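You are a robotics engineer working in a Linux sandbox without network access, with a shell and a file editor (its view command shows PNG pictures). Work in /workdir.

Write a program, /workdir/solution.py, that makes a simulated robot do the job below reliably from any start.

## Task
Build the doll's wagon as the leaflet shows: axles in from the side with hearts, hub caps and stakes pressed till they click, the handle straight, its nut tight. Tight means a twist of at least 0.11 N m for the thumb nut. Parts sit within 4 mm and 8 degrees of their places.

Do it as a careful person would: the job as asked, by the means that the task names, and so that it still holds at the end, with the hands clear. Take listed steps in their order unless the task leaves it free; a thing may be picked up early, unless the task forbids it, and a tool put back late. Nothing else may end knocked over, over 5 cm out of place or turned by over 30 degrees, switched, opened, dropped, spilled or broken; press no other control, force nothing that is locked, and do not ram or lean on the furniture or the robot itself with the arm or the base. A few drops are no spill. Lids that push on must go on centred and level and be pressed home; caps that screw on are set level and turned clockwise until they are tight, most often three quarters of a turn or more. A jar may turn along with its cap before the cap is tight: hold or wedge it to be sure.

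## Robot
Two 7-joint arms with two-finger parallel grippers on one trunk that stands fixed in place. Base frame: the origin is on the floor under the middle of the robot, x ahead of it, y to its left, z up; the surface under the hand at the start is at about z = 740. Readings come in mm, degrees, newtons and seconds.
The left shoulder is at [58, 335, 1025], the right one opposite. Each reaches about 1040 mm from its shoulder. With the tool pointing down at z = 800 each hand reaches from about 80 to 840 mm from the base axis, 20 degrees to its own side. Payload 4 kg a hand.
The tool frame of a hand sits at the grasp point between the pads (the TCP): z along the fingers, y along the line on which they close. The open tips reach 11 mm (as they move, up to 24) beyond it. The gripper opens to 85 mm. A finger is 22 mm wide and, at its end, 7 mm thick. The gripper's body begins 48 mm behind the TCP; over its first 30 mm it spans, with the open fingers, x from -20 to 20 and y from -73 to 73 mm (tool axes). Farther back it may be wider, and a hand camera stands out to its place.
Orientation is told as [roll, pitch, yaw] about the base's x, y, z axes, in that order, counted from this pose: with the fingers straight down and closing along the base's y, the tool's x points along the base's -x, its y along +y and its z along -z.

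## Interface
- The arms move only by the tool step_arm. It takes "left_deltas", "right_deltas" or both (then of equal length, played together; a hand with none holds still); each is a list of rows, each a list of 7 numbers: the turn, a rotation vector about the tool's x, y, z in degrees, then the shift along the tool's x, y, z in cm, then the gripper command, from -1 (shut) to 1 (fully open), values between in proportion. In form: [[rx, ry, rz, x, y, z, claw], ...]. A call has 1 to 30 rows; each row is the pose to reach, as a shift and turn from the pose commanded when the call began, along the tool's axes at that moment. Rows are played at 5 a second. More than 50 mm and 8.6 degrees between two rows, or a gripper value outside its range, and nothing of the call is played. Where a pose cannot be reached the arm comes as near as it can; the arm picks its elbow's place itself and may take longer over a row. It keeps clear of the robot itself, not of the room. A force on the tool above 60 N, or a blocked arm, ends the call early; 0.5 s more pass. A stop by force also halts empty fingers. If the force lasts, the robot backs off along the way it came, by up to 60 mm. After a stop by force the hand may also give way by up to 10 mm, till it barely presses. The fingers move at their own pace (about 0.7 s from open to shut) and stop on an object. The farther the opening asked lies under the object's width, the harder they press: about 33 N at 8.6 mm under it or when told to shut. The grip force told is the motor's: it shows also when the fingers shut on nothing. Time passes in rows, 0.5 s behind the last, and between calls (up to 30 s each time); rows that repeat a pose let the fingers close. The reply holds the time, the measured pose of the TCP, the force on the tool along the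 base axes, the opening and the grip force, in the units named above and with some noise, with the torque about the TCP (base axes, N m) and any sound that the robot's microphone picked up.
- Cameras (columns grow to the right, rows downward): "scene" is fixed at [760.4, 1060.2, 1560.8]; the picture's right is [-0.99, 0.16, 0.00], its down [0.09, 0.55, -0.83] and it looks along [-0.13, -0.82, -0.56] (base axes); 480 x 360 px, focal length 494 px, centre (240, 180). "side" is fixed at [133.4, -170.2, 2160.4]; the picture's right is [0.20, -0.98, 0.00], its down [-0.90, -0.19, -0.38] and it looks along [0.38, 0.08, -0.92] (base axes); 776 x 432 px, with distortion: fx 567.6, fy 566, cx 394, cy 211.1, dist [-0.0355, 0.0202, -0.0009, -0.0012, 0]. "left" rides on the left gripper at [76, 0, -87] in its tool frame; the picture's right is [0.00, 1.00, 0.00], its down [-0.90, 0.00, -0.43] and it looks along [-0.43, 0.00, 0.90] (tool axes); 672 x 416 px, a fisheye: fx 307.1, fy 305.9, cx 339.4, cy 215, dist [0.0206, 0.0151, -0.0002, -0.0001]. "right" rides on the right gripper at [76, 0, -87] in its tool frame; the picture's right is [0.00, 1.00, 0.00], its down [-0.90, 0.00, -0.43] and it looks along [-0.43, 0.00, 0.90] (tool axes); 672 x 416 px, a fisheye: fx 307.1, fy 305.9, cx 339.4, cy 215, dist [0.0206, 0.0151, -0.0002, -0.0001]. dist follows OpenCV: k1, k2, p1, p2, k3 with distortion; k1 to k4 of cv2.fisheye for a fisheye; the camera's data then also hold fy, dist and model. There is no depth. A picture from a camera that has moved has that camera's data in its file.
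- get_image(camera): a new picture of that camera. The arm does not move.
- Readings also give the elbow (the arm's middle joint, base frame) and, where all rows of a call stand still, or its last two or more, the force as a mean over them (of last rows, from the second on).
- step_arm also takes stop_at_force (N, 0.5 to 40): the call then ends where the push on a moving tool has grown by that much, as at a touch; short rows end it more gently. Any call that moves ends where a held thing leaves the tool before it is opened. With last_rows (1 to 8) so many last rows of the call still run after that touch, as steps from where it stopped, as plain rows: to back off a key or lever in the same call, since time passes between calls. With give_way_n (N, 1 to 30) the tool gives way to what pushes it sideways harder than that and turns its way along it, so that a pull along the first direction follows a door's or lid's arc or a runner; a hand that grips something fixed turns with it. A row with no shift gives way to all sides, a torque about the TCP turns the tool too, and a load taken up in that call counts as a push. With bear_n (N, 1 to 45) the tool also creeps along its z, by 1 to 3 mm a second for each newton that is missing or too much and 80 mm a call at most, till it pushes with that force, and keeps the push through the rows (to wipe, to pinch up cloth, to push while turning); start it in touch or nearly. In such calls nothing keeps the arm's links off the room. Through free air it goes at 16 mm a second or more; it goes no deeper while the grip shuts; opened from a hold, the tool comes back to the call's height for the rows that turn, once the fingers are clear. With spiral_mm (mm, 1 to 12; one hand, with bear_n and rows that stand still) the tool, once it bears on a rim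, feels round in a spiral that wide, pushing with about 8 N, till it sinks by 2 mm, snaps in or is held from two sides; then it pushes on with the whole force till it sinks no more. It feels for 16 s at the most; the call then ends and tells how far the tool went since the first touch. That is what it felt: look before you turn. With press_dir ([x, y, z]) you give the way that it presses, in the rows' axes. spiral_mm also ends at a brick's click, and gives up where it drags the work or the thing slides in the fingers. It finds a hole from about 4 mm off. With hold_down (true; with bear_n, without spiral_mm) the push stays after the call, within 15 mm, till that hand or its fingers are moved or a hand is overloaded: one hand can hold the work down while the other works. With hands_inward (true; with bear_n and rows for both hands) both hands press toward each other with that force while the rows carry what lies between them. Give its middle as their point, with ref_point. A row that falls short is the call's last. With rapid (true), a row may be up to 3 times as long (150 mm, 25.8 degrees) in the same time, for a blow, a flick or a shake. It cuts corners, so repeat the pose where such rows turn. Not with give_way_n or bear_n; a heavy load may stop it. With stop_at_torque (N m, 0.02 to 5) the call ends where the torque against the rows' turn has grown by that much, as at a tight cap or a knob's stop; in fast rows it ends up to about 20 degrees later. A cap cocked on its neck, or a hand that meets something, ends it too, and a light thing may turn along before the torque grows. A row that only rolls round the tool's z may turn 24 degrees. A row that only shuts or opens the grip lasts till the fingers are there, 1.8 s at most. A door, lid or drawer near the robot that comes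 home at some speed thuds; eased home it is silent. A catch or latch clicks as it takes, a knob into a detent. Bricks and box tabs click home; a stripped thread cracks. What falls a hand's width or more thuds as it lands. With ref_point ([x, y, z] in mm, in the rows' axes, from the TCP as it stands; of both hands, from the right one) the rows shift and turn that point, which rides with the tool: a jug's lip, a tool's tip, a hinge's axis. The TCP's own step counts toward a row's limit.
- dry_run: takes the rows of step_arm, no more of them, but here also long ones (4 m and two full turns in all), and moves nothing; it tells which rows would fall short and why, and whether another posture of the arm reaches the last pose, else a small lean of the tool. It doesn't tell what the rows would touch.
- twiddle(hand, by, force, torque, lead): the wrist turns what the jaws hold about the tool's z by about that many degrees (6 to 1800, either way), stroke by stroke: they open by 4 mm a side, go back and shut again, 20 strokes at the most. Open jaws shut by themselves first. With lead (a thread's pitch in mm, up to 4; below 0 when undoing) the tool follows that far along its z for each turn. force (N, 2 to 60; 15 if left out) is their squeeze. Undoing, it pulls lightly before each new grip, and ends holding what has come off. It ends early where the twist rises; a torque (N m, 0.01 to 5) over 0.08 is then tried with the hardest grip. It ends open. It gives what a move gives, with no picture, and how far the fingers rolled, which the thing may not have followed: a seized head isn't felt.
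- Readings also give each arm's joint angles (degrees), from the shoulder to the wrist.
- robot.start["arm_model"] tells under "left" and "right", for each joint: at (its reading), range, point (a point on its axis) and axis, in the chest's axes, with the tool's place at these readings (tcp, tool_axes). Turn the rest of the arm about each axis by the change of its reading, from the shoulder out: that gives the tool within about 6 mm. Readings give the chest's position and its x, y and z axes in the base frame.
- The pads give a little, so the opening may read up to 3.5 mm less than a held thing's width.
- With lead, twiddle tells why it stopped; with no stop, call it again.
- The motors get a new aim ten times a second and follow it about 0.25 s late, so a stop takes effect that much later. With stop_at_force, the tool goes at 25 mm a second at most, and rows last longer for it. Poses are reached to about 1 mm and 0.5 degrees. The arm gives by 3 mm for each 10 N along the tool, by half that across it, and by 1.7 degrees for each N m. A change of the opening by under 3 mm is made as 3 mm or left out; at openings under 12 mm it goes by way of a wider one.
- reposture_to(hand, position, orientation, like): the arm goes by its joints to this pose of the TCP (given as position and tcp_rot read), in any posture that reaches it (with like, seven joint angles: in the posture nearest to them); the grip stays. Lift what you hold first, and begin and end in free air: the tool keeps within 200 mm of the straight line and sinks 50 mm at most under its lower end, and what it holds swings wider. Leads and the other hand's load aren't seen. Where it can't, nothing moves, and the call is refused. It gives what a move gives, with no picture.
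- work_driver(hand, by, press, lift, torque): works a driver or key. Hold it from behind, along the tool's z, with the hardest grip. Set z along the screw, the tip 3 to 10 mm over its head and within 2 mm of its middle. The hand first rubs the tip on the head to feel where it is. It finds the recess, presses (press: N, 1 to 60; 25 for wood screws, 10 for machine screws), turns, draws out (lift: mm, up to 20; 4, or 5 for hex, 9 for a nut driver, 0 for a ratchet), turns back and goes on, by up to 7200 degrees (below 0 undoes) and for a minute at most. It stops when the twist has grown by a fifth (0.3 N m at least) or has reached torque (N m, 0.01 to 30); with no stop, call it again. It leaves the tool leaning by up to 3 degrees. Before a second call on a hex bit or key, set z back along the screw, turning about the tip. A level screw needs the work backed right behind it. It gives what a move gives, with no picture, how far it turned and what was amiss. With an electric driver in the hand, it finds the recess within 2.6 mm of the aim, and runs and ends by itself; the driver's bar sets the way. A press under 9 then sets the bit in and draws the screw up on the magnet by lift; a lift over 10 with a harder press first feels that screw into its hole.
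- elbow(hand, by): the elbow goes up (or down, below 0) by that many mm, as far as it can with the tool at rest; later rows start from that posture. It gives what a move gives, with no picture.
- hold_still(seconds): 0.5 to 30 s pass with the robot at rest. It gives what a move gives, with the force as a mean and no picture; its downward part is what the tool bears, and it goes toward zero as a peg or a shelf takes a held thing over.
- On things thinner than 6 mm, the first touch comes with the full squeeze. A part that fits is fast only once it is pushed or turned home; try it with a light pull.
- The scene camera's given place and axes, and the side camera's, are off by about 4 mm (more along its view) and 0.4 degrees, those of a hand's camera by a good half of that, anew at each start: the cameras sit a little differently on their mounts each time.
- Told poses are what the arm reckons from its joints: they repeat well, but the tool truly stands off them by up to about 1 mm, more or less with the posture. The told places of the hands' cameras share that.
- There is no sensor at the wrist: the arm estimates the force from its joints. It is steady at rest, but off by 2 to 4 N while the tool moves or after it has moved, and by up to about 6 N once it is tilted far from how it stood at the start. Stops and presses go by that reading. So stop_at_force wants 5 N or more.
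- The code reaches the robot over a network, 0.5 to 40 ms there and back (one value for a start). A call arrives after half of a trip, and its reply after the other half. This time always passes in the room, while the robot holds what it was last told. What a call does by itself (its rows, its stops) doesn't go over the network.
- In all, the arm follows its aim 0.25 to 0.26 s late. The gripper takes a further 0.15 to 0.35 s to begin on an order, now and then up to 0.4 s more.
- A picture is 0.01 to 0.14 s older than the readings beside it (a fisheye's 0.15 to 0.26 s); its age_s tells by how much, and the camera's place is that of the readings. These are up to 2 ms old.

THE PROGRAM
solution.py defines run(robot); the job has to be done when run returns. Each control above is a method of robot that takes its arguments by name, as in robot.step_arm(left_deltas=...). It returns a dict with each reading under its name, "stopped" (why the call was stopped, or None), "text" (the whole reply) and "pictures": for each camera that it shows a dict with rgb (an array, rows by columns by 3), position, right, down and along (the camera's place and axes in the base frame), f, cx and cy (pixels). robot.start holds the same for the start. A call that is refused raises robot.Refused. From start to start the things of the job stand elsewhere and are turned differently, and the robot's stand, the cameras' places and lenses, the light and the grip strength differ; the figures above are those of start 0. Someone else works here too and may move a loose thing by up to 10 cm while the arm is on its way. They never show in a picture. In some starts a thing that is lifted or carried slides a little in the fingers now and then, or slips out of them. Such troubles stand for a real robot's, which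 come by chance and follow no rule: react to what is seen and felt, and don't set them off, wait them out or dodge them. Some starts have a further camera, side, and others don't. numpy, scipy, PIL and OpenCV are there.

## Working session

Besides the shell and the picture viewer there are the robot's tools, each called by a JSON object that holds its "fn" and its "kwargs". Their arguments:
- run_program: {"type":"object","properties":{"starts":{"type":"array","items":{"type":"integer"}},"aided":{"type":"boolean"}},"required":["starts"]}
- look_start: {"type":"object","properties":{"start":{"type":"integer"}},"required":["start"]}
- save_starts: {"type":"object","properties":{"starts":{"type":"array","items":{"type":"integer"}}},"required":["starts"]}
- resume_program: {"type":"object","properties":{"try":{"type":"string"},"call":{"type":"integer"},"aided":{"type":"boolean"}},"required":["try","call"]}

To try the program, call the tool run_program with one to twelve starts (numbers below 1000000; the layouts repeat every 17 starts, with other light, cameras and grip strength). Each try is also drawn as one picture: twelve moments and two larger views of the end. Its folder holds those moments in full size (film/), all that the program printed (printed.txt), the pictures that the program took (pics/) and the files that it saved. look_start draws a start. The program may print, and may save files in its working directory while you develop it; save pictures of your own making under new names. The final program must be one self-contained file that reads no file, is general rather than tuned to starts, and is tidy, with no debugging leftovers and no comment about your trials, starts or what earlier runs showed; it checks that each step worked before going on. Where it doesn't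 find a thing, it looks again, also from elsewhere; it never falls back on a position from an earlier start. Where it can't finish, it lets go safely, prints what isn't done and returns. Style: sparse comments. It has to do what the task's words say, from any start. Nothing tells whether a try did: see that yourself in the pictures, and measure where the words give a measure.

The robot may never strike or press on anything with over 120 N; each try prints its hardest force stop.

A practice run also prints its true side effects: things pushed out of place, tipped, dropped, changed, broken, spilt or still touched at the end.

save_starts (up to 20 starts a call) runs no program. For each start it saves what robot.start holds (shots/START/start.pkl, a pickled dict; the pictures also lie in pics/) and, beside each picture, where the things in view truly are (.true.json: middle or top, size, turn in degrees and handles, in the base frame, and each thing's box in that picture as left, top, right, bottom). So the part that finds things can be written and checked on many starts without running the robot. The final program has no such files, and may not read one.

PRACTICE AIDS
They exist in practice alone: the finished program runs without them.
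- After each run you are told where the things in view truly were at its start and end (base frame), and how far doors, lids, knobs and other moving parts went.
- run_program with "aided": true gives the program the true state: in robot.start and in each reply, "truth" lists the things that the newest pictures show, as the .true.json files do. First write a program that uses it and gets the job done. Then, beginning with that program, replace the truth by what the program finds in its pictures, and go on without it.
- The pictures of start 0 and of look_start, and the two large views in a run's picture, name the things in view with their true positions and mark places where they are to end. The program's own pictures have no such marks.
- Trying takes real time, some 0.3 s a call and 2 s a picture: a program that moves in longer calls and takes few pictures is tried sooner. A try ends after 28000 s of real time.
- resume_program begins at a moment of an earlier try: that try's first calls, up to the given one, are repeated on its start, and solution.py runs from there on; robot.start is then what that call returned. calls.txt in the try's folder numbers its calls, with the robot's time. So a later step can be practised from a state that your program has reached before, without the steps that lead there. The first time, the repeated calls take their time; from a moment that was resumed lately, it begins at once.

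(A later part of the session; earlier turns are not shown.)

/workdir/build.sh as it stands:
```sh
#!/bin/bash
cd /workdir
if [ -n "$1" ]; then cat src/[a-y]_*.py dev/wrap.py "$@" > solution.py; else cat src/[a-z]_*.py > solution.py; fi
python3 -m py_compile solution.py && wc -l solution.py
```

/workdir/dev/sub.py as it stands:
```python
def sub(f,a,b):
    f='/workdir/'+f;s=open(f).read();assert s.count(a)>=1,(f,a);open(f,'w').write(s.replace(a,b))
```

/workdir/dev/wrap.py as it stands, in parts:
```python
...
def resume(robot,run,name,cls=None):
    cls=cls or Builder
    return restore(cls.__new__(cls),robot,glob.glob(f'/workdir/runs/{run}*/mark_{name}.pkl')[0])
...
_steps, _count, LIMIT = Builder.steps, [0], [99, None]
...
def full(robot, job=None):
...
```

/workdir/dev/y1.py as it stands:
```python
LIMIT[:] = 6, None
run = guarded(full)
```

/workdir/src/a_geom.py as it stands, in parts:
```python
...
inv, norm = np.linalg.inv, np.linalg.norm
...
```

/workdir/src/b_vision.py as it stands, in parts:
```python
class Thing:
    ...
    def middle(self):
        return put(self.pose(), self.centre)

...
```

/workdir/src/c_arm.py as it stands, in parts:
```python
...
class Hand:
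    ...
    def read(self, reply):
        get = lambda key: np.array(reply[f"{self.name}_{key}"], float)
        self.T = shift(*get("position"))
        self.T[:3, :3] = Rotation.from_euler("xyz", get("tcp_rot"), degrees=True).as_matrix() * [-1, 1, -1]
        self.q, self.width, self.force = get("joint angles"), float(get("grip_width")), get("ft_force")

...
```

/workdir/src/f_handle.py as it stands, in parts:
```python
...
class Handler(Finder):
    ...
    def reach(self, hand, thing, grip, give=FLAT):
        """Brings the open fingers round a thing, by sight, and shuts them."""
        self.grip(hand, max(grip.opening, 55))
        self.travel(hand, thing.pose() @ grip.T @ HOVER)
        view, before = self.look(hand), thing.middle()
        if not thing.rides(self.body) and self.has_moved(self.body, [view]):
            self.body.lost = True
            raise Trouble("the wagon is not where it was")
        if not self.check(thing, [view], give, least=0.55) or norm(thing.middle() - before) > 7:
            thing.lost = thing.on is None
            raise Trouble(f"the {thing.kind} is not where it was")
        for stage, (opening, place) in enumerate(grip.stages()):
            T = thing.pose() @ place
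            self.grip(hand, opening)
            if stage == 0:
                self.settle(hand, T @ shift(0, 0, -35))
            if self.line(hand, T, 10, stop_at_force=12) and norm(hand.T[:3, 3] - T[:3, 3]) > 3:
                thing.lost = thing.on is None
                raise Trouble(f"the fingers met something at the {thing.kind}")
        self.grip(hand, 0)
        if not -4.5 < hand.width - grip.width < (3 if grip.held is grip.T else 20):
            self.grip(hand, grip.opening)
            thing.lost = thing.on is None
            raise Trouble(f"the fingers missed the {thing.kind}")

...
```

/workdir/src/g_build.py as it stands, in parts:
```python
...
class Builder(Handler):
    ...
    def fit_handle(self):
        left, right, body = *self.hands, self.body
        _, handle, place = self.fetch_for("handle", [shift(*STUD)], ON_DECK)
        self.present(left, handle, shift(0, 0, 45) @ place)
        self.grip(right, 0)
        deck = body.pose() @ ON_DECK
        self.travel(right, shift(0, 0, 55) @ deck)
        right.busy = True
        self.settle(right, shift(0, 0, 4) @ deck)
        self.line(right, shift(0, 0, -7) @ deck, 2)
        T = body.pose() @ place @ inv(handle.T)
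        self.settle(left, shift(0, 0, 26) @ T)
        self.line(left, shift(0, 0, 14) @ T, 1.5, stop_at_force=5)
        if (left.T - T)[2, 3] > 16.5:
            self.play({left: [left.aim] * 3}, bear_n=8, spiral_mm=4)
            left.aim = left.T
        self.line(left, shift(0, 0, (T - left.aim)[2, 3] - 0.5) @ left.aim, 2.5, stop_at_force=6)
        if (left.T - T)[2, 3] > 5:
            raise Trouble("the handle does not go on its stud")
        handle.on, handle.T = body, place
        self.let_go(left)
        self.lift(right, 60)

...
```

```bash
cd /workdir && python3 - <<'E'
exec(open('dev/sub.py').read())
sub('src/g_build.py','''bear_n=8, spiral_mm=4)''','''bear_n=8, spiral_mm=4, press_dir=(-Z @ T[:3, :3]).tolist())''')
sub('src/f_handle.py','''or norm(thing.middle() - before) > 7:''','''or norm(thing.middle() - before) > (12 if thing.on else 7):''')
E
cat src/a_geom.py src/c_arm.py
```

```text
"""Builds the doll's wagon with two arms and their hand cameras. Lengths in mm, angles in degrees."""
import contextlib
import itertools

import cv2
import numpy as np
from scipy.spatial import ConvexHull
from scipy.spatial.transform import Rotation

TABLE = 740.0
X, Y, Z = np.eye(3)
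inv, norm = np.linalg.inv, np.linalg.norm


class Trouble(Exception):
    """A step did not work."""


class NoWay(Trouble):
    """No path was found, and nothing has moved."""


# ---------------------------------------------------------------- poses

def shift(x=0.0, y=0.0, z=0.0):
    T = np.eye(4)
    T[:3, 3] = x, y, z
    return T


def turn(vector):
    T = np.eye(4)
    T[:3, :3] = cv2.Rodrigues(np.radians(np.asarray(vector, float)))[0]
    return T


def turn_of(T):
    return Rotation.from_matrix(T[:3, :3]).as_rotvec(degrees=True)


def unit(v):
    return v / (norm(v, axis=-1, keepdims=True) + 1e-12)


def frame(origin, z, x):
    """The pose with this z axis and with its x axis as near to x as can be."""
    T = shift(*origin)
    T[:3, 2] = unit(np.asarray(z, float))
    T[:3, 1] = unit(np.cross(T[:3, 2], x))
    T[:3, 0] = np.cross(T[:3, 1], T[:3, 2])
    return T


def put(T, points):
    return np.asarray(points, float) @ T[:3, :3].T + T[:3, 3]


def about(point, T):
    return shift(*point) @ T @ shift(*-np.asarray(point, float))


def level(x, y, yaw, z=TABLE):
    return shift(x, y, z) @ turn(Z * yaw)


def heading(v):
    return np.degrees(np.arctan2(v[1], v[0]))


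def angle(a, b):
    return np.degrees(np.arccos(np.clip(unit(a) @ unit(b), -1, 1)))


def wrap(degrees):
    return (degrees + 180) % 360 - 180


def between(A, B, s):
    D = inv(A) @ B
    return A @ shift(*D[:3, 3] * s) @ turn(turn_of(D) * s)


# ---------------------------------------------------------------- shapes

class Solid:
    """A convex piece. Paint (a hole, a disc) is only seen, never touched."""

    def __init__(self, points, colour=None, paint=False):
        points = np.asarray(points, float)
        hull = ConvexHull(points)
        self.colour, self.paint = colour, paint
        self.corners = points[hull.vertices]
        self.planes = hull.equations[np.unique(hull.equations.round(3), axis=0, return_index=True)[1]]
        self.centre = (points.min(0) + points.max(0)) / 2
        self.radius = norm(points - self.centre, axis=1).max()
        step = max(5.0, self.radius / 9)
        edges = {tuple(sorted(e)) for t in hull.simplices for e in itertools.combinations(t, 2)}
        skin = np.vstack([np.linspace(points[i], points[j], int(norm(points[i] - points[j]) / step) + 2)
                          for i, j in sorted(edges)])
        skin = skin[np.argsort(-norm(skin - self.centre, axis=1), kind="stable")]
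        self.skin = skin[np.unique(np.round((skin - self.centre) / step), axis=0, return_index=True)[1]]

    def distance(self, points):
        return (points @ self.planes[:, :3].T + self.planes[:, 3]).max(-1)


def box(xs, ys, zs, colour=None, bevel=0.0):
    corners = np.array(list(itertools.product(xs, ys, zs)), float)
    inward = np.sign(corners.mean(0) - corners) * bevel
    return Solid(np.vstack([corners + inward * (1 - e) for e in np.eye(3)]), colour)


def lathe(profile, colour=None, at=np.eye(4), sides=24, **more):
    """A solid round the z axis of `at`, from (z, radius) pairs."""
    a = np.arange(sides) * 2 * np.pi / sides
    return Solid(put(at, [(r * c, r * s, z) for z, r in profile for c, s in zip(np.cos(a), np.sin(a))]),
                 colour, **more)


def spot(point, normal, radius, colour="hole", proud=0.2):
    at = frame(point, normal, np.roll(normal, 1))
    return lathe([(proud - 0.05, radius), (proud, radius)], colour, at, paint=True)


def rail(length, colour):
    return [box((-length / 2, length / 2), (-11, 11), (0, 10), colour, 0.8)] + [
        spot((s * (length / 2 - 13), 0, z), n, 5.5) for s in (-1, 1) for z, n in ((10, Z), (0, -Z))]


AXLES = (62, -62)                       # the body's frame: deck top, x to the tongue, z up when on its wheels
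AXLE_DEPTH, HALF_WIDTH, STUD = -44, 55, (142, 0, -30)
CORNERS = [(-87, 42), (-87, -42), (87, 42), (87, -42)]
SHAFT = 151

# Axles, caps and stakes have their origin at the leading end and go in along their z.
SHAPES = {
    "body": [box((-100, 100), (-55, 55), (-10, 0), "red", 0.8), box((73, 172), (-12, 12), (-40, -30), "wood", 0.6),
             lathe([(0, 4), (23, 4)], "steel", shift(*STUD), 12)]
            + [box((x - 11, x + 11), (-55, 55), (-56, -10), "wood", 0.6) for x in AXLES]
            + [spot((x, s * 55, AXLE_DEPTH), s * Y, 3.5) for x in AXLES for s in (-1, 1)]
            + [spot((x, y, 0), Z, 3.7) for x, y in CORNERS],
    "wheel": [lathe([(-7, 26.5), (-5.5, 28), (5.5, 28), (7, 26.5)], "black", sides=32)]
             + [spot(s * 7 * Z, s * Z, 19.6, "yellow") for s in (-1, 1)]
             + [spot(s * 7 * Z, s * Z, 5, proud=0.4) for s in (-1, 1)],
    "axle": [lathe([(-SHAFT, 3), (-3, 3)], "pale", sides=16), lathe([(-3, 3), (-2, 3), (0, 1.5)], "pale", sides=16),
             lathe([(-SHAFT - 12, 8), (-SHAFT - 11, 9), (-SHAFT, 9)], "ivory")],
    "cap": [lathe([(-13, 7.3), (-11, 8.8), (0, 8.8)], "blue"), spot((0, 0, 0), Z, 3.7)],
    "stake": [lathe([(-9, 3.5), (-2, 3.5), (0, 1.8)], "wood", sides=16), lathe([(-21, 8.5), (-9, 8.5)], "wood"),
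              lathe([(-48, 3), (-46, 4.9), (-21, 4.9)], "wood", sides=16)],
    "long rail": rail(200, "white"),
    "short rail": rail(110, "blue"),
    "handle": [box((-11, 90), (-11, 11), (0, 9), "red", 0.8), box((87, 101), (-24, 24), (0, 9), "red", 1.2),
               spot((0, 0, 9), Z, 4.4), spot((0, 0, 0), -Z, 4.4)],
    "nut": [lathe([(0, 10.7), (1.5, 12.1), (12.5, 12.1), (14, 10.7)], "brass"), spot((0, 0, 14), Z, 4.6)],
    "rack": [box((-49, 49), (-74, 74), (0, 16), "brown")],
    "cradle": [box((-60, 60), (-40, 40), (0, 6), "brown")]
              + [box((x - 4.5, x + 4.5), (-40, 40), (6, 23), "brown") for x in (-45, 45)],
    "block": [box((-20, 20), (-80, 80), (0, 20), "brown")] + [spot((0, y, 20), Z, 3.7) for y in (-60, -20, 20, 60)],
}


# ---------------------------------------------------------------- arms

MOUNT = frame((76, 0, -87), (-0.4298, 0, 0.9029), Y)
PALM = [box((-20, 20), (-38, 38), (-80, -62), "finger"), box((-60, -30), (-18, 18), (-126, -78), "finger"),
        lathe([(-142, 42), (-85, 44), (-72, 30)], "finger", sides=12),
        lathe([(-340, 48), (-142, 46)], "arm", sides=12),
        Solid([(x, y, z) for x, z in ((56, -88), (94, -70), (110, -104), (95, -190), (40, -205), (40, -130))
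               for y in (-32, 32)])]
FINGERS = {}


def tip_of(width):
    """How far the finger tips reach beyond the TCP at an opening."""
    return np.sqrt(57.5 ** 2 - (width / 2 - 5.5) ** 2) - 33


def gripper(width):
    width = int(round(np.clip(width, 0, 85)))
    if width not in FINGERS:
        w, t = width / 2, tip_of(width)
        outlines = [(11, [(w, t), (w + 7.5, t), (w + 9, t - 37), (w, t - 37)]),
                    (13.5, [(w + 8, t - 25), (w + 31, t - 47), (w + 31, t - 57), (w + 1, t - 48)]),
                    (19.5, [(w + 2, t - 41), (w + 13, t - 41), (20, -80), (7, -80)]),
                    (9, [(w + 31, t - 49), (w + 20, t - 54), (30, -88), (62 + width / 12, -64 - width / 3.5)])]
        FINGERS[width] = [Solid([(x, s * y, z) for y, z in yz for x in (-half, half)], "finger")
                          for half, yz in outlines for s in (-1, 1)]
    return FINGERS[width] + PALM


def spin(axis, degrees):
    return turn(axis * degrees)[:3, :3]


class Hand:
    def __init__(self, start, name):
        self.name = name
        self.side = 1 if name == "left" else -1
        self.mount, self.tint, self.wall = MOUNT, None, -np.inf
        self.claw, self.opening, self.held, self.busy = 1.0, 85.0, None, False
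        model = start["arm_model"][name]
        chest = frame(start["chest position"], start["chest axes"][2], start["chest axes"][0])
        self.rest, self.limits = np.array(model["at"]), np.array(model["range"])
        self.points, self.axes = put(chest, model["point"]), unit(np.array(model["axis"]) @ chest[:3, :3].T)
        self.tool = chest @ frame(model["tcp"], model["tool_axes"][2], model["tool_axes"][0])
        straight, (self.shoulder, elbow, wrist) = self.forward(np.zeros(7))
        self.straight, self.stem = straight[:3, :3], norm(straight[:3, 3] - wrist)
        self.signs = np.sign([turn_of(self.forward(e)[0] @ inv(straight)).sum() for e in np.eye(7)])
        self.bones = elbow[2] - self.shoulder[2], wrist[2] - elbow[2]
        self.links = [lathe([(-30, r), (b + 30, r)], "arm", sides=10) for b, r in zip(self.bones, (85, 50))]
        self.read(start)
        self.aim = self.free = self.T
        self.berth = shift(*((330, 500, 1000) if name == "left" else (370, -360, 1000)))
        T = self.berth @ turn(Y * 180)
        self.parked = self.pieces(T, 85, self.joints(T)) + [(lathe([(-210, 125), (20, 125)], "arm", sides=8), T)]

    def read(self, reply):
        get = lambda key: np.array(reply[f"{self.name}_{key}"], float)
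        self.T = shift(*get("position"))
        self.T[:3, :3] = Rotation.from_euler("xyz", get("tcp_rot"), degrees=True).as_matrix() * [-1, 1, -1]
        self.q, self.width, self.force = get("joint angles"), float(get("grip_width")), get("ft_force")

    def pose(self, view=None):
        return view.tools[self] if view else self.T

    def span(self):
        return max(self.width, 42.5 * (self.claw + 1))

    def forward(self, q):
        """The tool's pose and the places of shoulder, elbow and wrist at these joint angles."""
        T, joints = np.eye(4), []
        for point, axis, by in zip(self.points, self.axes, q - self.rest):
            joints.append(put(T, point))
            T = T @ about(point, turn(axis * by))
        return T @ self.tool, joints[1::2]

    def joints(self, T, swivel=0.0, passes=2):
        """Joint angles for a pose with the elbow up (swivelled inward by that much); None if out of reach."""
        wrist = aim = T[:3, 3] - self.stem * T[:3, 2]
        a, b = self.bones
        q = None
        for _ in range(passes):
            aim = aim if q is None else aim + wrist - self.forward(q)[1][2]
            line = aim - self.shoulder
            d = norm(line)
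            if not 200 < d < a + b - 1:
                return None
            up = spin(line / d, self.side * swivel) @ unit(Z - line * line[2] / d ** 2)
            hinge = np.cross(up, line / d)
            upper = spin(hinge, -np.degrees(np.arccos((a * a + d * d - b * b) / (2 * a * d)))) @ line / d
            A = np.column_stack([np.cross(hinge, upper), hinge, upper])
            bend = angle(upper, line - a * upper)
            first, second = (Rotation.from_matrix(M).as_euler("ZYZ", degrees=True)
                             for M in (A, (A @ spin(Y, bend)).T @ T[:3, :3] @ self.straight.T))
            if abs(first[2]) > 100:
                first = wrap(first * [1, -1, 1] + [180, 0, 180])
            q = np.r_[first, bend, second] * self.signs
        return q

    def strain(self, q):
        """How awkward a posture is, or how near the wall its elbow: 0 is easy, 1 and more is not to be used."""
        if q is None:
            return 9.0
        room = np.minimum(q - self.limits[:, 0], self.limits[:, 1] - q)
        elbow = self.shoulder[1] + self.bones[0] * np.sin(np.radians(q[:2] * self.signs[:2])).prod()
        return max(*(1 - (room - 4) / 20), (45 - q[5]) / 27, (38 - q[3]) / 20, (self.wall + 180 - elbow) / 80, 0)

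    def posture(self, T, passes=2):
        """The easiest of a few postures for a pose, and its strain."""
        best = None, 9.0
        for swivel in (0, -20, 15):
            q = self.joints(T, swivel, passes)
            cost = self.strain(q) + abs(swivel) / 60
            if cost < best[1]:
                best = q, cost
            if q is None or best[1] < 0.3:
                break
        return best

    def pieces(self, T=None, width=None, q=None):
        """The gripper and, where the joint angles are known, the arm."""
        if T is None:
            T, q = self.T, self.q
        pieces = [(s, T) for s in gripper(self.width if width is None else width)]
        if q is not None:
            joints = self.forward(q)[1]
            pieces += [(s, frame(a, b - a, X + 0.1 * Y)) for s, a, b in zip(self.links, joints, joints[1:])]
        return pieces
```

```bash
cd /workdir && cat src/b_vision.py; cat dev/wrap.py | head -170
```

```text
class Thing:
    """A part or fixture. Its pose T counts from what it is on: the room, a hand or another thing."""

    def __init__(self, kind, T, on=None, solids=None):
        self.kind, self.T, self.on = kind, T, on
        self.solids = solids or SHAPES[kind]
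        corners = np.vstack([s.corners for s in self.solids])
        self.centre = (corners.min(0) + corners.max(0)) / 2
        self.lost = self.propped = False

    def base(self, view=None):
        return np.eye(4) if self.on is None else self.on.pose(view)

    def pose(self, view=None):
        return self.base(view) @ self.T

    def middle(self):
        return put(self.pose(), self.centre)

    def move_to(self, on):
        T = self.pose()
        self.on = on
        self.T = inv(self.base()) @ T

    def rides(self, other):
        return self is other or self.on is other or isinstance(self.on, Thing) and self.on.rides(other)

    def pieces(self, view=None):
        T = self.pose(view)
        return [(s, T) for s in self.solids]


def first_hit(origin, rays, pieces):
    """For each ray the index of the nearest piece it meets (-1 for none) and the distance."""
    who, depth = np.full(len(rays), -1), np.full(len(rays), np.inf)
    for i, (solid, T) in enumerate(pieces):
        start = (origin - T[:3, 3]) @ T[:3, :3]
        local = rays @ T[:3, :3]
        to = solid.centre - start
        near = np.flatnonzero(to @ to - (local @ to) ** 2 < solid.radius ** 2)
        if len(near):
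            slope = local[near] @ solid.planes[:, :3].T + 1e-12
            t = -(solid.planes[:, :3] @ start + solid.planes[:, 3]) / slope
            enter, leave = np.where(slope < 0, t, -np.inf).max(1), np.where(slope > 0, t, np.inf).min(1)
            hit = (enter < leave) & (enter > 0) & (enter < depth[near])
            who[near[hit]], depth[near[hit]] = i, enter[hit]
    return who, depth


def separation(pieces, others, enough=40.0):
    """The smallest gap between two sets of pieces, up to `enough`; negative where they overlap."""
    pieces, others = ([p for p in group if not p[0].paint] for group in (pieces, others))
    if not pieces or not others:
        return enough
    centres = np.array([put(T, s.centre) for s, T in pieces])
    radii = np.array([s.radius for s, _ in pieces])
    for b, B in others:
        back = inv(B)
        bound = b.distance(put(back, centres)) - radii
        for i in np.argsort(bound):
            if bound[i] >= enough:
                break
            a, A = pieces[i]
            enough = min(enough, b.distance(put(back @ A, a.skin)).min())
            if b.radius < 200:
                enough = min(enough, a.distance(put(inv(A) @ B, b.skin)).min())
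    return enough


# ---------------------------------------------------------------- seeing

def ramp(x, low, high):
    return np.clip((x - low) / (high - low), 0, 1)


def sample(image, uv):
    uv = uv.astype(np.float32)
    return cv2.remap(image, uv[..., 0], uv[..., 1], cv2.INTER_LINEAR, borderMode=cv2.BORDER_REPLICATE)


class View:
    """A hand camera's picture, balanced so that the table is a neutral 1."""

    def __init__(self, hand, picture, hands):
        self.hand = hand
        self.tools = {h: h.T for h in hands}
        self.arms = [piece for h in hands for piece in h.pieces()]
        self.focal = np.array([picture["f"], picture["fy"]])
        self.centre = np.array([picture["cx"], picture["cy"]])
        self.bend = np.r_[np.asarray(picture["dist"])[3::-1], 1]
        rgb = np.asarray(picture["rgb"], np.float32)
        self.size = np.array(rgb.shape[1::-1])
        few = cv2.blur(rgb, (5, 5))[::4, ::4].reshape(-1, 3) + 1
        few = few[few.sum(1) > np.percentile(few.sum(1), 50)]
        tint = few / few.mean(1, keepdims=True)
        if hand.tint is None:
            hand.tint = np.median(tint, 0)
        plain = norm(tint - hand.tint, axis=1) < 0.1
        white = np.median(few[plain], 0) if plain.sum() > 300 else hand.tint * np.median(few.mean(1))
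        self.rgb = (rgb / white).astype(np.float32)
        self.maps, self.wobble = {}, np.eye(4)

    def pose(self):
        return self.tools[self.hand] @ self.hand.mount @ self.wobble

    def lens(self, points):
        r = norm(points[..., :2], axis=-1, keepdims=True) + 1e-9
        t = np.arctan2(r, points[..., 2:])
        return points[..., :2] / r * t * np.polyval(self.bend, np.minimum(t * t, 2)) * self.focal + self.centre

    def project(self, points):
        return self.lens(put(inv(self.pose()), points))

    def rays(self, uv):
        xy = (uv - self.centre) / self.focal
        t = r = norm(xy, axis=-1, keepdims=True) + 1e-9
        for _ in range(6):
            t = r / np.polyval(self.bend, t * t)
        return np.concatenate([xy / r * np.sin(t), np.cos(t)], -1) @ self.pose()[:3, :3].T

    def holds(self, uv, margin=4):
        inside = ((uv > margin) & (uv < self.size - 1 - margin)).all(-1)
        return inside & (norm(uv - self.centre, axis=-1) < 0.48 * self.size[0])

    def likeness(self, colour):
        if colour not in self.maps:
            soft = cv2.GaussianBlur(self.rgb, (0, 0), 0.7) + 0.04
            r, g, b = np.log(soft).transpose(2, 0, 1)
            value = soft.max(2)
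            red = ramp(r - g - 0.5 * (g - b), 0.45, 0.95)
            warm = (g - b - 0.3 * np.maximum(r - g, 0)) * (1 - red)
            if colour == "hole":
                image = -np.log(value) / 0.7
            elif colour in ("light", "ivory"):
                image = b / (0.5 if colour == "light" else 0.25)
            elif colour == "dot":
                image = ramp(value / cv2.morphologyEx(value, cv2.MORPH_CLOSE, np.ones((25, 25))), 0.8, 0.35)
            elif colour == "white":
                around = cv2.medianBlur(np.clip(value * 150, 0, 255).astype(np.uint8), 81) / np.float32(150)
                image = ramp(soft.min(2) / (around + 0.01), 0.85, 1.12)
            else:
                image = {"red": red, "blue": ramp(b - r, 0.25, 0.8), "wood": ramp(warm, 0.08, 0.28),
                         "pale": ramp(warm, 0.05, 0.2) * ramp(warm, 0.55, 0.35) * ramp(value, 0.4, 0.8),
                         "brown": ramp(warm, 0.25, 0.45) * ramp(r - g, 0.12, 0.25),
                         "brass": ramp(warm, 0.35, 0.75), "yellow": ramp(2 * g - b - r, 0.35, 0.8),
                         "black": ramp(value, 0.55, 0.3) * ramp(warm, 0.35, 0.15) * (1 - red),
                         }.get(colour, 0 * red)
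            self.maps[colour] = image.astype(np.float32)
        return self.maps[colour]

    def covered(self, pieces):
        """The mask of the pixels that these pieces fill."""
        mask = np.zeros(self.size[::-1], np.uint8)
        for solid, T in (p for p in pieces if p[0].colour):
            points = put(inv(self.pose()) @ T, solid.skin)
            uv = self.lens(points[unit(points)[:, 2] > 0.2])
            if len(uv) > 2:
                cv2.fillConvexPoly(mask, cv2.convexHull(uv.astype(np.int32)), 1)
        return cv2.dilate(mask, np.ones((7, 7)))

    def outline(self, solid, T):
        """Points round the solid's silhouette, their pixels and the outward normals."""
        seen = inv(self.pose()) @ T
        corners = put(seen, solid.corners)
        flat = corners @ frame((0, 0, 0), put(seen, solid.centre), X + 0.01 * Y)[:3, :3]
        flat = flat[:, :2] / np.maximum(flat[:, 2:], 1)
        ring = cv2.convexHull(flat.astype(np.float32) * 1000, returnPoints=False)[:, 0]
        ring = np.r_[ring, ring[0]]
        run = np.r_[0, np.cumsum(norm(np.diff(unit(corners[ring]), axis=0), axis=1))] * self.focal[0]
        count = int(np.clip(run[-1] / 3, 12, 160))
        at = (np.arange(count) + 0.5) * run[-1] / count
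        points, ahead = (np.stack([np.interp(at + d, run, c) for c in solid.corners[ring].T], 1) for d in (0, 0.2))
        uv = self.lens(put(seen, points))
        along = unit(self.lens(put(seen, ahead)) - uv)
        return put(T, points), uv, np.stack([along[:, 1], -along[:, 0]], 1)

    def edges(self, thing, others, reach):
        """Where the picture has the outline of a thing, with the stakes and rails on it: points (its own frame),
        normals, matched offsets, found flags and weights."""
        origin = self.pose()[:3, 3]
        group = [thing] + [t for t in others if t.on is thing and t.kind in ("stake", "long rail", "short rail")]
        own = [p for t in group for p in t.pieces(self)]
        pieces = own + [p for p in sum((t.pieces(self) for t in others if t not in group), self.arms) if p[0].colour]
        rings = [self.outline(*p) for p in own]
        index = np.concatenate([np.full(len(r[0]), i) for i, r in enumerate(rings)])
        points, uv, out = (np.vstack(part) for part in zip(*rings))
        probes = self.rays(np.vstack([uv - 0.8 * out, uv + 2.5 * out]))
        who, depth = (a.reshape(2, -1) for a in first_hit(origin, probes, pieces))
        colours = np.array([s.colour for s, _ in pieces] + ["table"])
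        inner, outer = colours[index], colours[who[1]]
        paint, bold = np.array([s.paint for s, _ in own])[index], np.isin(outer, ("red", "blue", "yellow", "black"))
        keep = (who[0] == index) & (depth[1] > norm(points - origin, axis=1) - 3) & self.holds(uv)
        keep &= (inner != outer) & (inner != "steel") & ((inner != "white") | bold)
        keep &= ((inner != "black") | (outer != "finger")) & (~paint | (who[1] >= 0) & (who[1] < len(own)))
        points, uv, out, paint, bold, inner, outer = (a[keep] for a in (points, uv, out, paint, bold, inner, outer))
        points = put(inv(thing.pose(self)), points)
        if not len(points):
            return points, out, np.zeros(0), paint, np.zeros(0)

        t = np.arange(-reach - 1.5, reach + 1.6, 0.5)
        line = uv[:, None] + t[:, None] * out[:, None]
        profile = np.zeros(line.shape[:2])
        inner = np.where(np.isin(inner, ("pale", "wood")) & (outer == "brown"), "light", inner)
        for colour in set(inner) - {"white"}:
            profile[inner == colour] = sample(self.likeness(colour), line[inner == colour])
        for colour in set(outer[bold]):
            some = (outer == colour) & (inner != "hole") & (inner != "ivory")
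            if some.any():
                profile[some] = (profile[some] - sample(self.likeness(colour), line[some])) * 0.6
        step = profile[:, :-6] - profile[:, 6:]
        step = np.minimum(np.where((inner == "ivory")[:, None], abs(step), step), 1.5)
        best = (step * (1 - 0.4 * (t[3:-3] / reach) ** 2)).argmax(1)
        offset = t[3:-3][best]
        found = step[np.arange(len(best)), best] > 0.3
        for _ in range(2):
            rgb = sample(self.rgb, uv[:, None] + (offset[:, None] + np.linspace(-2, 2, 9))[..., None] * out[:, None])
            span = rgb[:, :1] - rgb[:, -1:]
            share = np.clip(((rgb - rgb[:, -1:]) * span).sum(2) / ((span * span).sum(2) + 1e-6), 0, 1)
            offset = offset + np.clip((share.sum(1) - 4.5) * 0.5, -0.8, 0.8)
        return points, out, (uv * out).sum(1) + offset, found, 1.0 + 2 * paint


# How far a fit may move something along and about its x, y and z.
FLAT, STILL = (15, 15, 0, 0, 0, 10), (0.7, 0.7, 0, 0, 0, 0.4)
FREE = (10, 10, 10, 15, 15, 15)
SNUG, SLID = (0.8, 0.5, 0.8, 0.6, 0.8, 0.6), (6, 0.5, 6, 0.6, 10, 0.6)
WOBBLE, MOUNTING = (0.5, 0.5, 0.7, 0.12, 0.12, 0.12), (3, 3, 4, 0.5, 0.5, 0.5)


def fit(gives, views, others, reach=8, tune=False):
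    """Moves things, each as far as its give allows, till their outlines match the views. Each picture may be a
    little off and each outline a little fat or thin; with `tune` the camera's mount moves too.
    Returns for each thing the outline points that matched and those in view."""
    things, pairs = list(gives), list(itertools.product(range(len(gives)), range(len(views))))
    sigma = np.r_[np.ravel([*gives.values(), *[WOBBLE] * len(views), np.multiply(MOUNTING, tune)]), [0.4] * len(pairs)]
    stiffness, total, fat = (sigma + 1e-6) ** -2, np.zeros(len(sigma)), len(sigma) - len(pairs)
    for width in (reach, max(reach / 2, 3), 3, 2):
        marks = [views[j].edges(things[i], others, width) for i, j in pairs]
        for tolerance in (0.7 * width, 0.45 * width, 0.3 * width):
            H, g, tally = np.diag(stiffness), -total * stiffness, np.zeros((len(things), 2))
            for k, ((i, j), (points, out, target, found, sharp)) in enumerate(zip(pairs, marks)):
                thing, view = things[i], views[j]
                to_camera = inv(view.pose()) @ thing.base(view)
                placed = put(thing.T, points)
                seen = put(to_camera, placed)
                now = (view.lens(seen) * out).sum(1)
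                slope = np.stack([(view.lens(seen + 0.1 * e) * out).sum(1) - now for e in np.eye(3)], 1) / 0.1
                pull = slope @ to_camera[:3, :3]
                camera = np.hstack([-slope, -np.radians(np.cross(seen, slope))])
                J = np.column_stack([pull, np.radians(np.cross(placed - put(thing.T, thing.centre), pull)),
                                     camera, camera, np.ones(len(now))])
                error = target - now - total[fat + k]
                weight = found * sharp / (1 + (error / tolerance) ** 2) ** 2 / 2
                slots = np.r_[6 * i + np.arange(6), 6 * (len(things) + j) + np.arange(6), fat - 6:fat, fat + k]
                H[np.ix_(slots, slots)] += J.T @ (J * weight[:, None])
                g[slots] += J.T @ (weight * error)
                tally[i] += sharp @ (found & (abs(error) < 1.3)), sharp.sum()
            step = np.linalg.solve(H, g)
            total += step
            *moves, mount = step[:fat].reshape(-1, 6)
            for thing, d in zip(things, moves):
                thing.T = shift(*d[:3]) @ about(put(thing.T, thing.centre), turn(d[3:])) @ thing.T
            for view, d in zip(views, moves[len(things):]):
                view.wobble = view.wobble @ shift(*d[:3]) @ turn(d[3:])
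            if tune:
                views[0].hand.mount = views[0].hand.mount @ shift(*mount[:3]) @ turn(mount[3:])
    for view in views:
        view.wobble = np.eye(4)
    return tally


STANDING, OVER, ON_EDGE = turn(Y * 90), turn(X * 180), shift(0, 5, 11) @ turn(X * 90)
WHEEL_SLOTS = [shift(x, y, 34) @ STANDING for x in (-28, 28) for y in (-40, 40)]
AXLE_SLOTS = [shift(86.5, y, 21) @ STANDING for y in (-22, 22)]
DECK = 69.7

# The ways each kind lies: its pose over a spot of the table, its colours with their heights, the turns to try.
# An axle's second way is with a wheel on it; the last way of a wheel or an axle is in its holder.
LIES = {
    "body": [(OVER, {"red": 10, "wood": 50}, range(0, 360, 4)),
             (shift(0, 0, DECK), {"red": DECK, "wood": 40}, range(0, 360, 4))],
    "rack": [(shift(), {"brown": 16, "black": 52}, range(0, 180, 4))],
    "cradle": [(shift(), {"brown": 12, "pale": 23}, range(0, 360, 3))],
    "block": [(shift(), {"brown": 18, "dot": 20}, range(0, 180, 3))],
    "long rail": [(shift(), {"white": 10, "dot": 10}, np.arange(0, 180, 1.5)),
                  (ON_EDGE, {"white": 17}, np.arange(0, 180, 1.5))],
    "short rail": [(shift(), {"blue": 7}, range(0, 180, 4)), (ON_EDGE, {"blue": 15}, range(0, 180, 4))],
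    "handle": [(shift(-45), {"red": 6}, range(0, 360, 5))],
    "nut": [(shift(), {"brass": 9}, [0]), (shift(-7, 0, 12) @ STANDING, {"brass": 16}, range(0, 180, 20))],
    "cap": [(OVER, {"blue": 8}, [0]), (shift(6.5, 0, 8.8) @ STANDING, {"blue": 11}, range(0, 360, 30)),
            (shift(5.1, 0, 12.8) @ turn(Y * 52), {"blue": 11}, (0, 180)), (shift(0, 0, 13), {"blue": 8}, [0])],
    "stake": [(shift(23.8, 0, 10.8) @ turn(Y * 82), {"wood": 9}, range(0, 360, 12))],
    "wheel": [(shift(0, 0, 7), {"yellow": 14, "black": 12}, [0])]
             + [(shift(0, 0, z) @ STANDING, {"black": z + 18}, range(0, 180, 10)) for z in (28, 34)],
    "axle": [(shift(81.5, 0, z) @ turn(Y * slope), {"pale": height}, range(0, 360, 2))
             for z, slope, height in ((2.9, 92.3, 8), (44, 77, 28), (21, 90, 23))],
}
CONTENTS = {"rack": [("wheel", T) for T in WHEEL_SLOTS], "cradle": [("axle", T) for T in AXLE_SLOTS]}
CELL = 2.0


def from_above(views, colour, height, corner, shape, blockers):
    """A map of the colour's likeness at that height over the table, merged from the views."""
    grid = np.dstack([*(np.indices(shape) * CELL + np.reshape(corner, (2, 1, 1))), np.full(shape, TABLE + height)])
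    total, weights = np.zeros(shape), np.full(shape, 1e-4)
    for view in views:
        uv = view.project(grid)
        away = view.pose()[:3, 3] - grid
        far = norm(away, axis=2)
        hidden = view.covered(view.arms + [(s, T) for t in blockers for s, T in t.pieces(view)
                                           if put(T, s.corners)[:, 2].max() > TABLE + height + 3])
        weight = view.holds(uv) * (sample(hidden, uv) == 0) * (away[..., 2] / far) ** 3 * (300 / far) ** 2
        total += weight * sample(view.likeness(colour), uv)
        weights += weight
    return (total / weights).astype(np.float32)


def stencil(pieces, colour, yaw):
    """Positive where the pieces show the colour from above, negative round that."""
    half = int(max(norm(put(T, s.corners)[:, :2], axis=1).max() for s, T in pieces) / CELL) + 7
    mask = np.zeros((2 * half + 1,) * 2, np.uint8)
    for solid, T in sorted(pieces, key=lambda p: put(p[1], p[0].corners)[:, 2].max()):
        xy = put(turn(Z * yaw) @ T, solid.corners)[:, 1::-1] / CELL + half
        shows = solid.colour == {"dot": "hole"}.get(colour, colour)
        cv2.fillConvexPoly(mask, cv2.convexHull((xy * 16).astype(np.int32)), int(shows), shift=4)
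    inner = cv2.erode(mask, np.ones((3, 3))) + 0.3 * mask
    ring = cv2.dilate(mask, cv2.getStructuringElement(cv2.MORPH_ELLIPSE, (9, 9))) - mask
    return (inner / inner.sum() - ring / ring.sum()).astype(np.float32)


def search(pieces, colours, yaws, views, low, high, blockers, floor):
    """The best matches of pieces that lie on a floor between two corners, as (score, level pose)."""
    pad = len(stencil(pieces, next(iter(colours)), 0)) // 2
    corner = np.asarray(low, float) - pad * CELL
    shape = tuple((np.subtract(high, low) / CELL).astype(int) + 2 * pad + 1)
    maps = {c: from_above(views, c, floor + h, corner, shape, blockers) for c, h in colours.items()}
    best, best_yaw = np.zeros(np.subtract(shape, 2 * pad)), np.zeros(np.subtract(shape, 2 * pad))
    for yaw in yaws:
        parts = [np.maximum(cv2.matchTemplate(maps[c], stencil(pieces, c, yaw), cv2.TM_CCORR), 0) for c in colours]
        score = np.prod(parts, 0) ** (1 / len(parts))
        best_yaw[score > best] = yaw
        best = np.maximum(best, score)
    for _ in range(25):
        i, j = np.unravel_index(best.argmax(), best.shape)
        yield best[i, j], level(low[0] + i * CELL, low[1] + j * CELL, best_yaw[i, j], TABLE + floor)
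        cv2.circle(best, (int(j), int(i)), 9, 0, -1)


# ================= development wrapper
import sys, pickle, time, traceback, os, glob
np.set_printoptions(precision=1, suppress=True, linewidth=200)
_log = open('log.txt', 'w', buffering=1)
_N = [0, 0.0, 0]
def log(*a): print(f'[{_N[0]} {_N[1]:.0f}s]', *a, file=_log)
def _show(T): return f'{T[:3,3]} z{(T[:3,2]*57.3)} x{(T[:3,0]*57.3)}'
_call = Rig.call
def _logged(self, control, **k):
    _N[0] += 1
    try: r = _call(self, control, **k)
    except Exception as e:
        log('   REFUSED', control, e); raise
    if control != 'get_image':
        _N[1] = r['time']
        n = k.get('hand') or ('left' if 'left_deltas' in k else 'right' if 'right_deltas' in k else None)
        if n:
            h = self.left if n == 'left' else self.right
            extra = {a: np.round(b, 2).tolist() if not isinstance(b, str) else b for a, b in k.items() if a not in ('hand', 'position', 'orientation', 'like') and 'deltas' not in a}
            known = set(self.__dict__.setdefault('_keys', list(r)))
            more = {a: b for a, b in r.items() if a not in known and 'joints allow' not in a and 'mean force' not in a}
            log('   ', control[:5], n[0], len(k.get(n + '_deltas', ())), h.T[:3, 3], 'w', round(h.width, 1), 'F', h.force, 'q', h.q.round().astype(int), extra or '', more or '', r['stopped'] or '')
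    elif 'truth' in r: _truth[:] = r['truth']['things'] if isinstance(r['truth'], dict) else r['truth']
    self.reply = r
    return r
Rig.call = _logged
def _draw(v, things, others):
    U = []
    for t in things:
        P, out, tg, found, idx = v.edges(t, others, 2)
        uv = v.project(put(t.pose(v), P)); U.append(np.c_[uv, found & (abs(tg - (uv * out).sum(1)) < 1.3)])
    U = np.vstack(U); im = cv2.resize(np.clip(v.rgb[..., ::-1] * 190, 0, 255).astype(np.uint8), None, fx=2, fy=2, interpolation=cv2.INTER_CUBIC)
    for x, y, ok in U: cv2.circle(im, (int((x + .5) * 32 - 8), int((y + .5) * 32 - 8)), 14, (0, 255, 0) if ok else (255, 0, 255), -1, cv2.LINE_AA, 4)
    return im[::-1, ::-1]
def _on(t): return getattr(t.on, 'name', getattr(t.on, 'kind', '-'))
_match, _check, _recognise = Finder.match, Finder.check, Finder.recognise
_last = [0, None]
def _m(self, thing, views, *a, **k):
    r = _match(self, thing, views, *a, **k); _last[:] = r[0], thing.T; _scores.append((*r, thing.T)); del _scores[1:-2]
    return r
_in_hand = Builder.in_hand
def _ih(self, thing, views, target):
    B, C, e = thing.T, target.middle(), _err(self, thing); _scores.clear()
    try: _in_hand(self, thing, views, target)
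    finally:
        _shot(self, thing, views, thing.T); (q0, s0, T0), (q1, s1, T1) = _scores[0], _scores[-2]
        log(f'fit#{_N[2]} in_hand', thing.kind, len(views), 'SLID' if s1 - s0 >= 9 else 'snug', 'final', (thing.T - B)[:3, 3], f'q={q0:.2f}/{q1:.2f} gain {s1 - s0:.0f} snug', (T0 - B)[:3, 3], 'slid', (T1 - B)[:3, 3], round(turn_of(T1 @ inv(B))[1], 1), 'was', e.split(' tilt')[0], 'now', _err(self, thing))
_scores = []
Builder.in_hand = _ih
def _shot(self, thing, views, T):
    _N[2] += 1; os.makedirs('fits', exist_ok=True); keep, thing.T = thing.T, T
    for i, v in enumerate(views[:2]): cv2.imwrite(f'fits/{_N[2]:03d}_{i}.jpg', _draw(v, [thing], self.scene()))
    thing.T = keep
def _c(self, thing, views, *a, **k):
    B = thing.T; r = _check(self, thing, views, *a, **k); T = _last[1]; _shot(self, thing, views, T)
    log(f'fit#{_N[2]}', sys._getframe(1).f_code.co_name, thing.kind, 'on', _on(thing), f'q={_last[0]:.2f}', 'ok' if r else 'FAIL', 'moved', put(T, thing.centre) - put(B, thing.centre), turn_of(T @ inv(B)), _err(self, thing))
    return r
def _r(self, thing, views, *a, **k):
    B = thing.middle(); r = _recognise(self, thing, views, *a, **k)
    if views: _shot(self, thing, views, thing.T)
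    log(f'fit#{_N[2]}', 'recognise', thing.kind, 'ok' if r else 'FAIL', 'propped' * bool(thing.propped), 'moved', thing.middle() - B, 'at', thing.middle(), _err(self, thing))
    return r
_doubt = Finder.doubt
def _d(self, thing, views):
    B = thing.T; r = _doubt(self, thing, views); T = _last[1]; _shot(self, thing, views, T)
    log(f'fit#{_N[2]}', 'doubt', thing.kind, f'q={_last[0]:.2f}', 'FAIL' if r else 'ok', 'moved', put(T, thing.centre) - put(B, thing.centre), turn_of(T @ inv(B)), _err(self, thing))
    return r
Finder.match, Finder.check, Finder.recognise, Finder.doubt = _m, _c, _r, _d
_NAMES = {'stake': 'corner stake', 'body': 'doll wagon body', 'cap': 'hub cap', 'long rail': 'long side rail', 'short rail': 'short end rail', 'axle': 'wagon axle', 'handle': 'wagon handle', 'wheel': 'wagon wheel', 'nut': 'thumb nut'}
_truth = []
def _err(job, thing):
    c = [t for t in _truth if t['name'] == _NAMES.get(thing.kind)]
    if not c: return ''
    t = min(c, key=lambda t: norm(t['centre'] - thing.middle()))
    return f"true-{(t['centre'] - thing.middle()).round().astype(int)}" + (f" yaw{wrap(t['yaw'] - heading(thing.pose()[:3, 0])):.1f}" if thing.kind in ('body', *FLATS) else '') + f" tilt{t['tilt']}"
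def mark(job, name):
    d = {k: v for k, v in job.__dict__.items() if k not in ('robot', 'reply')}; d['overview'] = None
    log('MARK', name, 'real', round(time.time() - _t0), 'cpu', round(time.process_time()))
    class P(pickle.Pickler):
        def persistent_id(s, o):
            if isinstance(o, Solid):
                for k, v in SHAPES.items():
                    if o in v: return ('s', k, v.index(o))
                return None
            if isinstance(o, type) and o in (Thing, Hand, Solid): return ('c', o.__name__)
            if isinstance(o, list):
                for k, v in SHAPES.items():
                    if o is v: return ('l', k)
        def reducer_override(s, o):
            if type(o) in (Thing, Hand, Solid): return object.__new__, (type(o),), o.__dict__
            return NotImplemented
    with open(f'mark_{name}.pkl', 'wb') as f: P(f).dump((d, _N))
def restore(job, robot, path):
    class U(pickle.Unpickler):
        def persistent_load(s, p): return globals()[p[1]] if p[0] == 'c' else SHAPES[p[1]] if p[0] == 'l' else SHAPES[p[1]][p[2]]
    d, n = U(open(path, 'rb')).load(); job.__dict__.update(d); job.robot = robot; _N[:] = n
    for h in job.hands: h.__dict__.setdefault('wall', job.middle + WALL if h.side < 0 else -np.inf)
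    for h in job.hands: h.aim = getattr(h, 'aim', h.T)
    return job
_t0 = time.time()
def guarded(f):
    def run(robot):
        try: f(robot)
        except Exception: print(traceback.format_exc()[-500:]);log(traceback.format_exc())
    return run
def resume(robot,run,name,cls=None):
    cls=cls or Builder
    return restore(cls.__new__(cls),robot,glob.glob(f'/workdir/runs/{run}*/mark_{name}.pkl')[0])
import hashlib
_vf=open('views.pkl','wb');_vinit=View.__init__
def _vlogged(self,hand,picture,hands):
    _vinit(self,hand,picture,hands)
    pickle.dump(dict(n=_N[0],hand=hand.name,pic={k:v for k,v in picture.items() if k!='rgb'},jpg=cv2.imencode('.jpg',np.asarray(picture['rgb']),[cv2.IMWRITE_JPEG_QUALITY,96,cv2.IMWRITE_JPEG_SAMPLING_FACTOR,cv2.IMWRITE_JPEG_SAMPLING_FACTOR_444])[1],hands={h.name:(h.T,h.q,h.width,h.mount,h.tint) for h in hands}),_vf);_vf.flush()
View.__init__=_vlogged
_tinit = Trouble.__init__
def _tlogged(self, *a):
    _tinit(self, *a); log('TROUBLE', *a, [f'{f.name}:{f.lineno}' for f in traceback.extract_stack()[-6:-1]])
Trouble.__init__ = _tlogged
def _traced(cls, name):
    f = getattr(cls, name)
    def g(self, *a, **k):
        log('>', name, *[getattr(x, 'name', getattr(x, 'kind', '')) for x in a], *[x.middle() for x in a if isinstance(x, Thing)],
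            *[f'slant {angle(x.T[:3,2],Z):.0f} at {x.T[:3,3]} open {x.opening:.0f} pen {x.penalty:.1f}' for x in a if isinstance(x, Grip)])
        return f(self, *a, **k)
    setattr(cls, name, g)
for _n in ('take', 'set_down', 'locate', 'tidy_up', 'insert', 'push_home', 'press', 'screw', 'present'): _traced(Builder, _n)
_steps, _count, LIMIT = Builder.steps, [0], [99, None]
class Halt(BaseException): pass
def _marked(self):
    for x in _steps(self):
        if sys._getframe(1).f_code.co_name == '<lambda>':
            _count[0] += 1; mark(self, f'{_N[0]}'); log('STEP', x[0])
            if x[0] == LIMIT[1] or self.__dict__.get('troubles', 0) > LIMIT[0]: raise Halt(x[0])
        yield x
Builder.steps = _marked
_tidy = Builder.tidy_up
def _tidied(self):
    self.troubles = self.__dict__.get('troubles', 0) + 1
    if self.troubles > LIMIT[0]: raise Halt('troubles')
    _tidy(self)
Builder.tidy_up = _tidied
_attempt = Builder.attempt
def _att(action, *a):
    t = _attempt(action, *a)
    if t and not isinstance(t, Trouble): s = ''.join(traceback.format_exception(t)); log('TROUBLE EXC', s); print(s[-400:])
    return t
Builder.attempt = staticmethod(_att)
def verdict(job):
    seen = {}
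    for h in job.hands:
        try: job.attempt(job.see_body, h)
        except Exception: continue
        for t in _truth: seen[t['name'], tuple(t['centre'])] = t
    body = next((t for t in seen.values() if 'body' in t['name']), None)
    if body:
        B = inv(level(*body['centre'][:2], body['yaw'], body['centre'][2]) @ shift(-36, 0, 28))
        for t in sorted(seen.values(), key=lambda t: t['name']): log('END', t['name'], put(B, t['centre']), round(wrap(t['yaw'] - body['yaw'])), t['tilt'])
def full(robot, job=None):
    try:
        if job is None:
            job = Builder(robot); job.survey(); mark(job, 'survey')
            for h in job.hands: D = inv(MOUNT) @ h.mount; log('mount', h.name, D[:3, 3], turn_of(D))
            job.choose_places(); log({k: (P[:2, 3], round(heading(P[:3, 0]))) for k, P in job.places.items()})
        job.build(); print('left:', [x[0] for x in _steps(job)][:2], round(_N[1])); verdict(job)
    except Halt as e: print('halt', e, round(_N[1]))
```

```bash
cd /workdir && cat dev/y3.py && cat > dev/y3.py <<'E'
LIMIT[:] = 12, None
@guarded
def run(robot):
    job = resume(robot, '057_start2052', '1078'); full(robot, job)
E
sed -i 's/LIMIT\[:\] = 6/LIMIT[:] = 12/' dev/y1.py; ./build.sh dev/y3.py; sed -n '1076,1080p' runs/057_start2052/calls.txt | cut -c1-150
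```

```text
LIMIT[:] = 6, 'pressing the left stakes'
def go(robot):
    job=resume(robot,'049_start2015','550'); full(robot,job)
run = guarded(go)
2284 solution.py
1076 1998.6 s step_arm
1077 1999.6 s hold_still
1078 1999.6 s get_image
1079 2002.7 s step_arm
1080 2004.9 s step_arm
```

{"fn": "resume_program", "kwargs": {"try": "057_start2052", "call": 1078}}

```text
start 2052: the program ran to its end; ended at 2657 s after 230 calls; force stops 0; side effects: none; picture: runs/058_start2052/film.png
truly, at the start (base frame, mm): doll wagon body middle [655.0, -101.0, 768.0], turned 90.0 degrees; wagon axle middle [699.0, 207.0, 761.0], turned -179.0 degrees; wagon wheel middle [532.0, 195.0, 774.0], turned -73.0 degrees; wagon wheel middle [555.0, 119.0, 774.0], turned -73.0 degrees; wagon axle middle [743.0, 208.0, 761.0], turned -179.0 degrees; wagon wheel middle [585.0, 211.0, 774.0], turned -73.0 degrees; wagon wheel middle [609.0, 135.0, 774.0], turned -73.0 degrees; long side rail middle [645.0, -387.0, 745.0], turned 0.0 degrees; short end rail middle [541.0, -286.0, 745.0], turned -105.0 degrees; long side rail middle [767.0, -512.0, 745.0], turned -140.0 degrees; short end rail middle [597.0, -536.0, 745.0], turned 149.0 degrees; wagon handle middle [706.0, -332.0, 744.0], turned 5.0 degrees; hub cap middle [553.0, -103.0, 746.0], turned -32.0 degrees; hub cap middle [762.0, 43.0, 746.0], turned -166.0 degrees; corner stake middle [803.0, -25.0, 748.0], turned 74.0 degrees; corner stake middle [796.0, -277.0, 748.0], turned -28.0 degrees
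truly, at the end (base frame, mm): doll wagon body middle [456.0, -134.0, 782.0], turned 68.0 degrees; wagon axle middle [422.0, -225.0, 767.0], turned -112.0 degrees; wagon wheel middle [478.0, -248.0, 768.0], turned -112.0 degrees; wagon wheel middle [525.0, -133.0, 768.0], turned -112.0 degrees; wagon axle middle [468.0, -110.0, 767.0], turned 68.0 degrees; wagon wheel middle [408.0, -86.0, 768.0], turned 68.0 degrees; wagon wheel middle [361.0, -201.0, 768.0], turned 67.0 degrees; long side rail middle [481.0, -182.0, 827.0], turned 68.0 degrees; short end rail middle [475.0, -87.0, 837.0], turned -22.0 degrees; long side rail middle [405.0, -151.0, 827.0], turned 68.0 degrees; short end rail middle [411.0, -247.0, 837.0], turned -22.0 degrees; wagon handle middle [508.0, 4.0, 784.0], turned 71.0 degrees; hub cap middle [348.0, -195.0, 767.0], turned -112.0 degrees; hub cap middle [395.0, -81.0, 767.0], turned -112.0 degrees; corner stake middle [449.0, -263.0, 826.0], turned 83.0 degrees; corner stake middle [436.0, -71.0, 826.0], turned -66.0 degrees
left: [] 2634
```

```bash
cd /workdir && ./lg 058_start2052 'spiral|see_body|reach handle|twidd.*torque asked' 330 | tail -12
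```

```text
[1091 2024s] fit#167 reach handle on - q=0.97 ok moved [ 2.1 0.7 -0. ] [0. 0. 0.] 
[1112 2062s] fit#170 reach handle on - q=0.95 ok moved [-0.1 -0.1 -0. ] [-0. -0. 0.] 
[1134 2110s] step_ l 3 [492.8 -38.1 807. ] w 22.0 F [ 1.2 -0.9 1.2] {'bear_n': 8, 'spiral_mm': 4, 'press_dir': [0.25, 0.0, 0.97]} {'the left tool went since the first touch': [-4.1, -1.9, -21.8], 'stopped in row 3 (left hand)': 'it sank and bears again, or is held from two sides; the commanded pose is now the measured one'} stop
[1142 2124s] fit#173 see_body body on - q=0.80 ok moved [-0.4 -0.6 -0. ] [ 0. -0. 0.9] 
[1148 2136s] fit#175 see_body body on - q=0.79 ok moved [-1.4 0.4 -0. ] [-0. -0. 0.] 
[1169 2171s] fit#182 reach handle on body q=0.99 ok moved [-3.8 -1.9 2.2] [ 0.3 0.5 -0.3] 
[1258 2556s] twidd r 0 [492.5 -35.9 819.5] w 37.6 F [1. 2.3 0.3] {'by': 70, 'lead': 1.25, 'torque': 0.17} {'fingers rolled': 44.0, 'strokes': 2} the twist at the wrist rose to the torque asked for
[1266 2567s] fit#186 see_body body on - q=0.78 ok moved [-5.4 4.1 -0. ] [ 0. 0. -2.3] 
[1284 2608s] fit#188 see_body body on - q=0.76 ok moved [ 1.3 -0.3 -0. ] [ 0. -0. -0.4] 
[1297 2634s] fit#189 see_body body on - q=0.76 ok moved [ 0.7 -0.6 -0. ] [ 0. -0. 0.9] 
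[1303 2646s] fit#194 see_body body on - q=0.75 ok moved [ 1.5 -0.9 -0. ] [ 0. -0. -0.] 
[1308 2657s] fit#195 see_body body on - q=0.76 ok moved [-1.5 0.6 -0. ] [0. 0. 0.1] 
```

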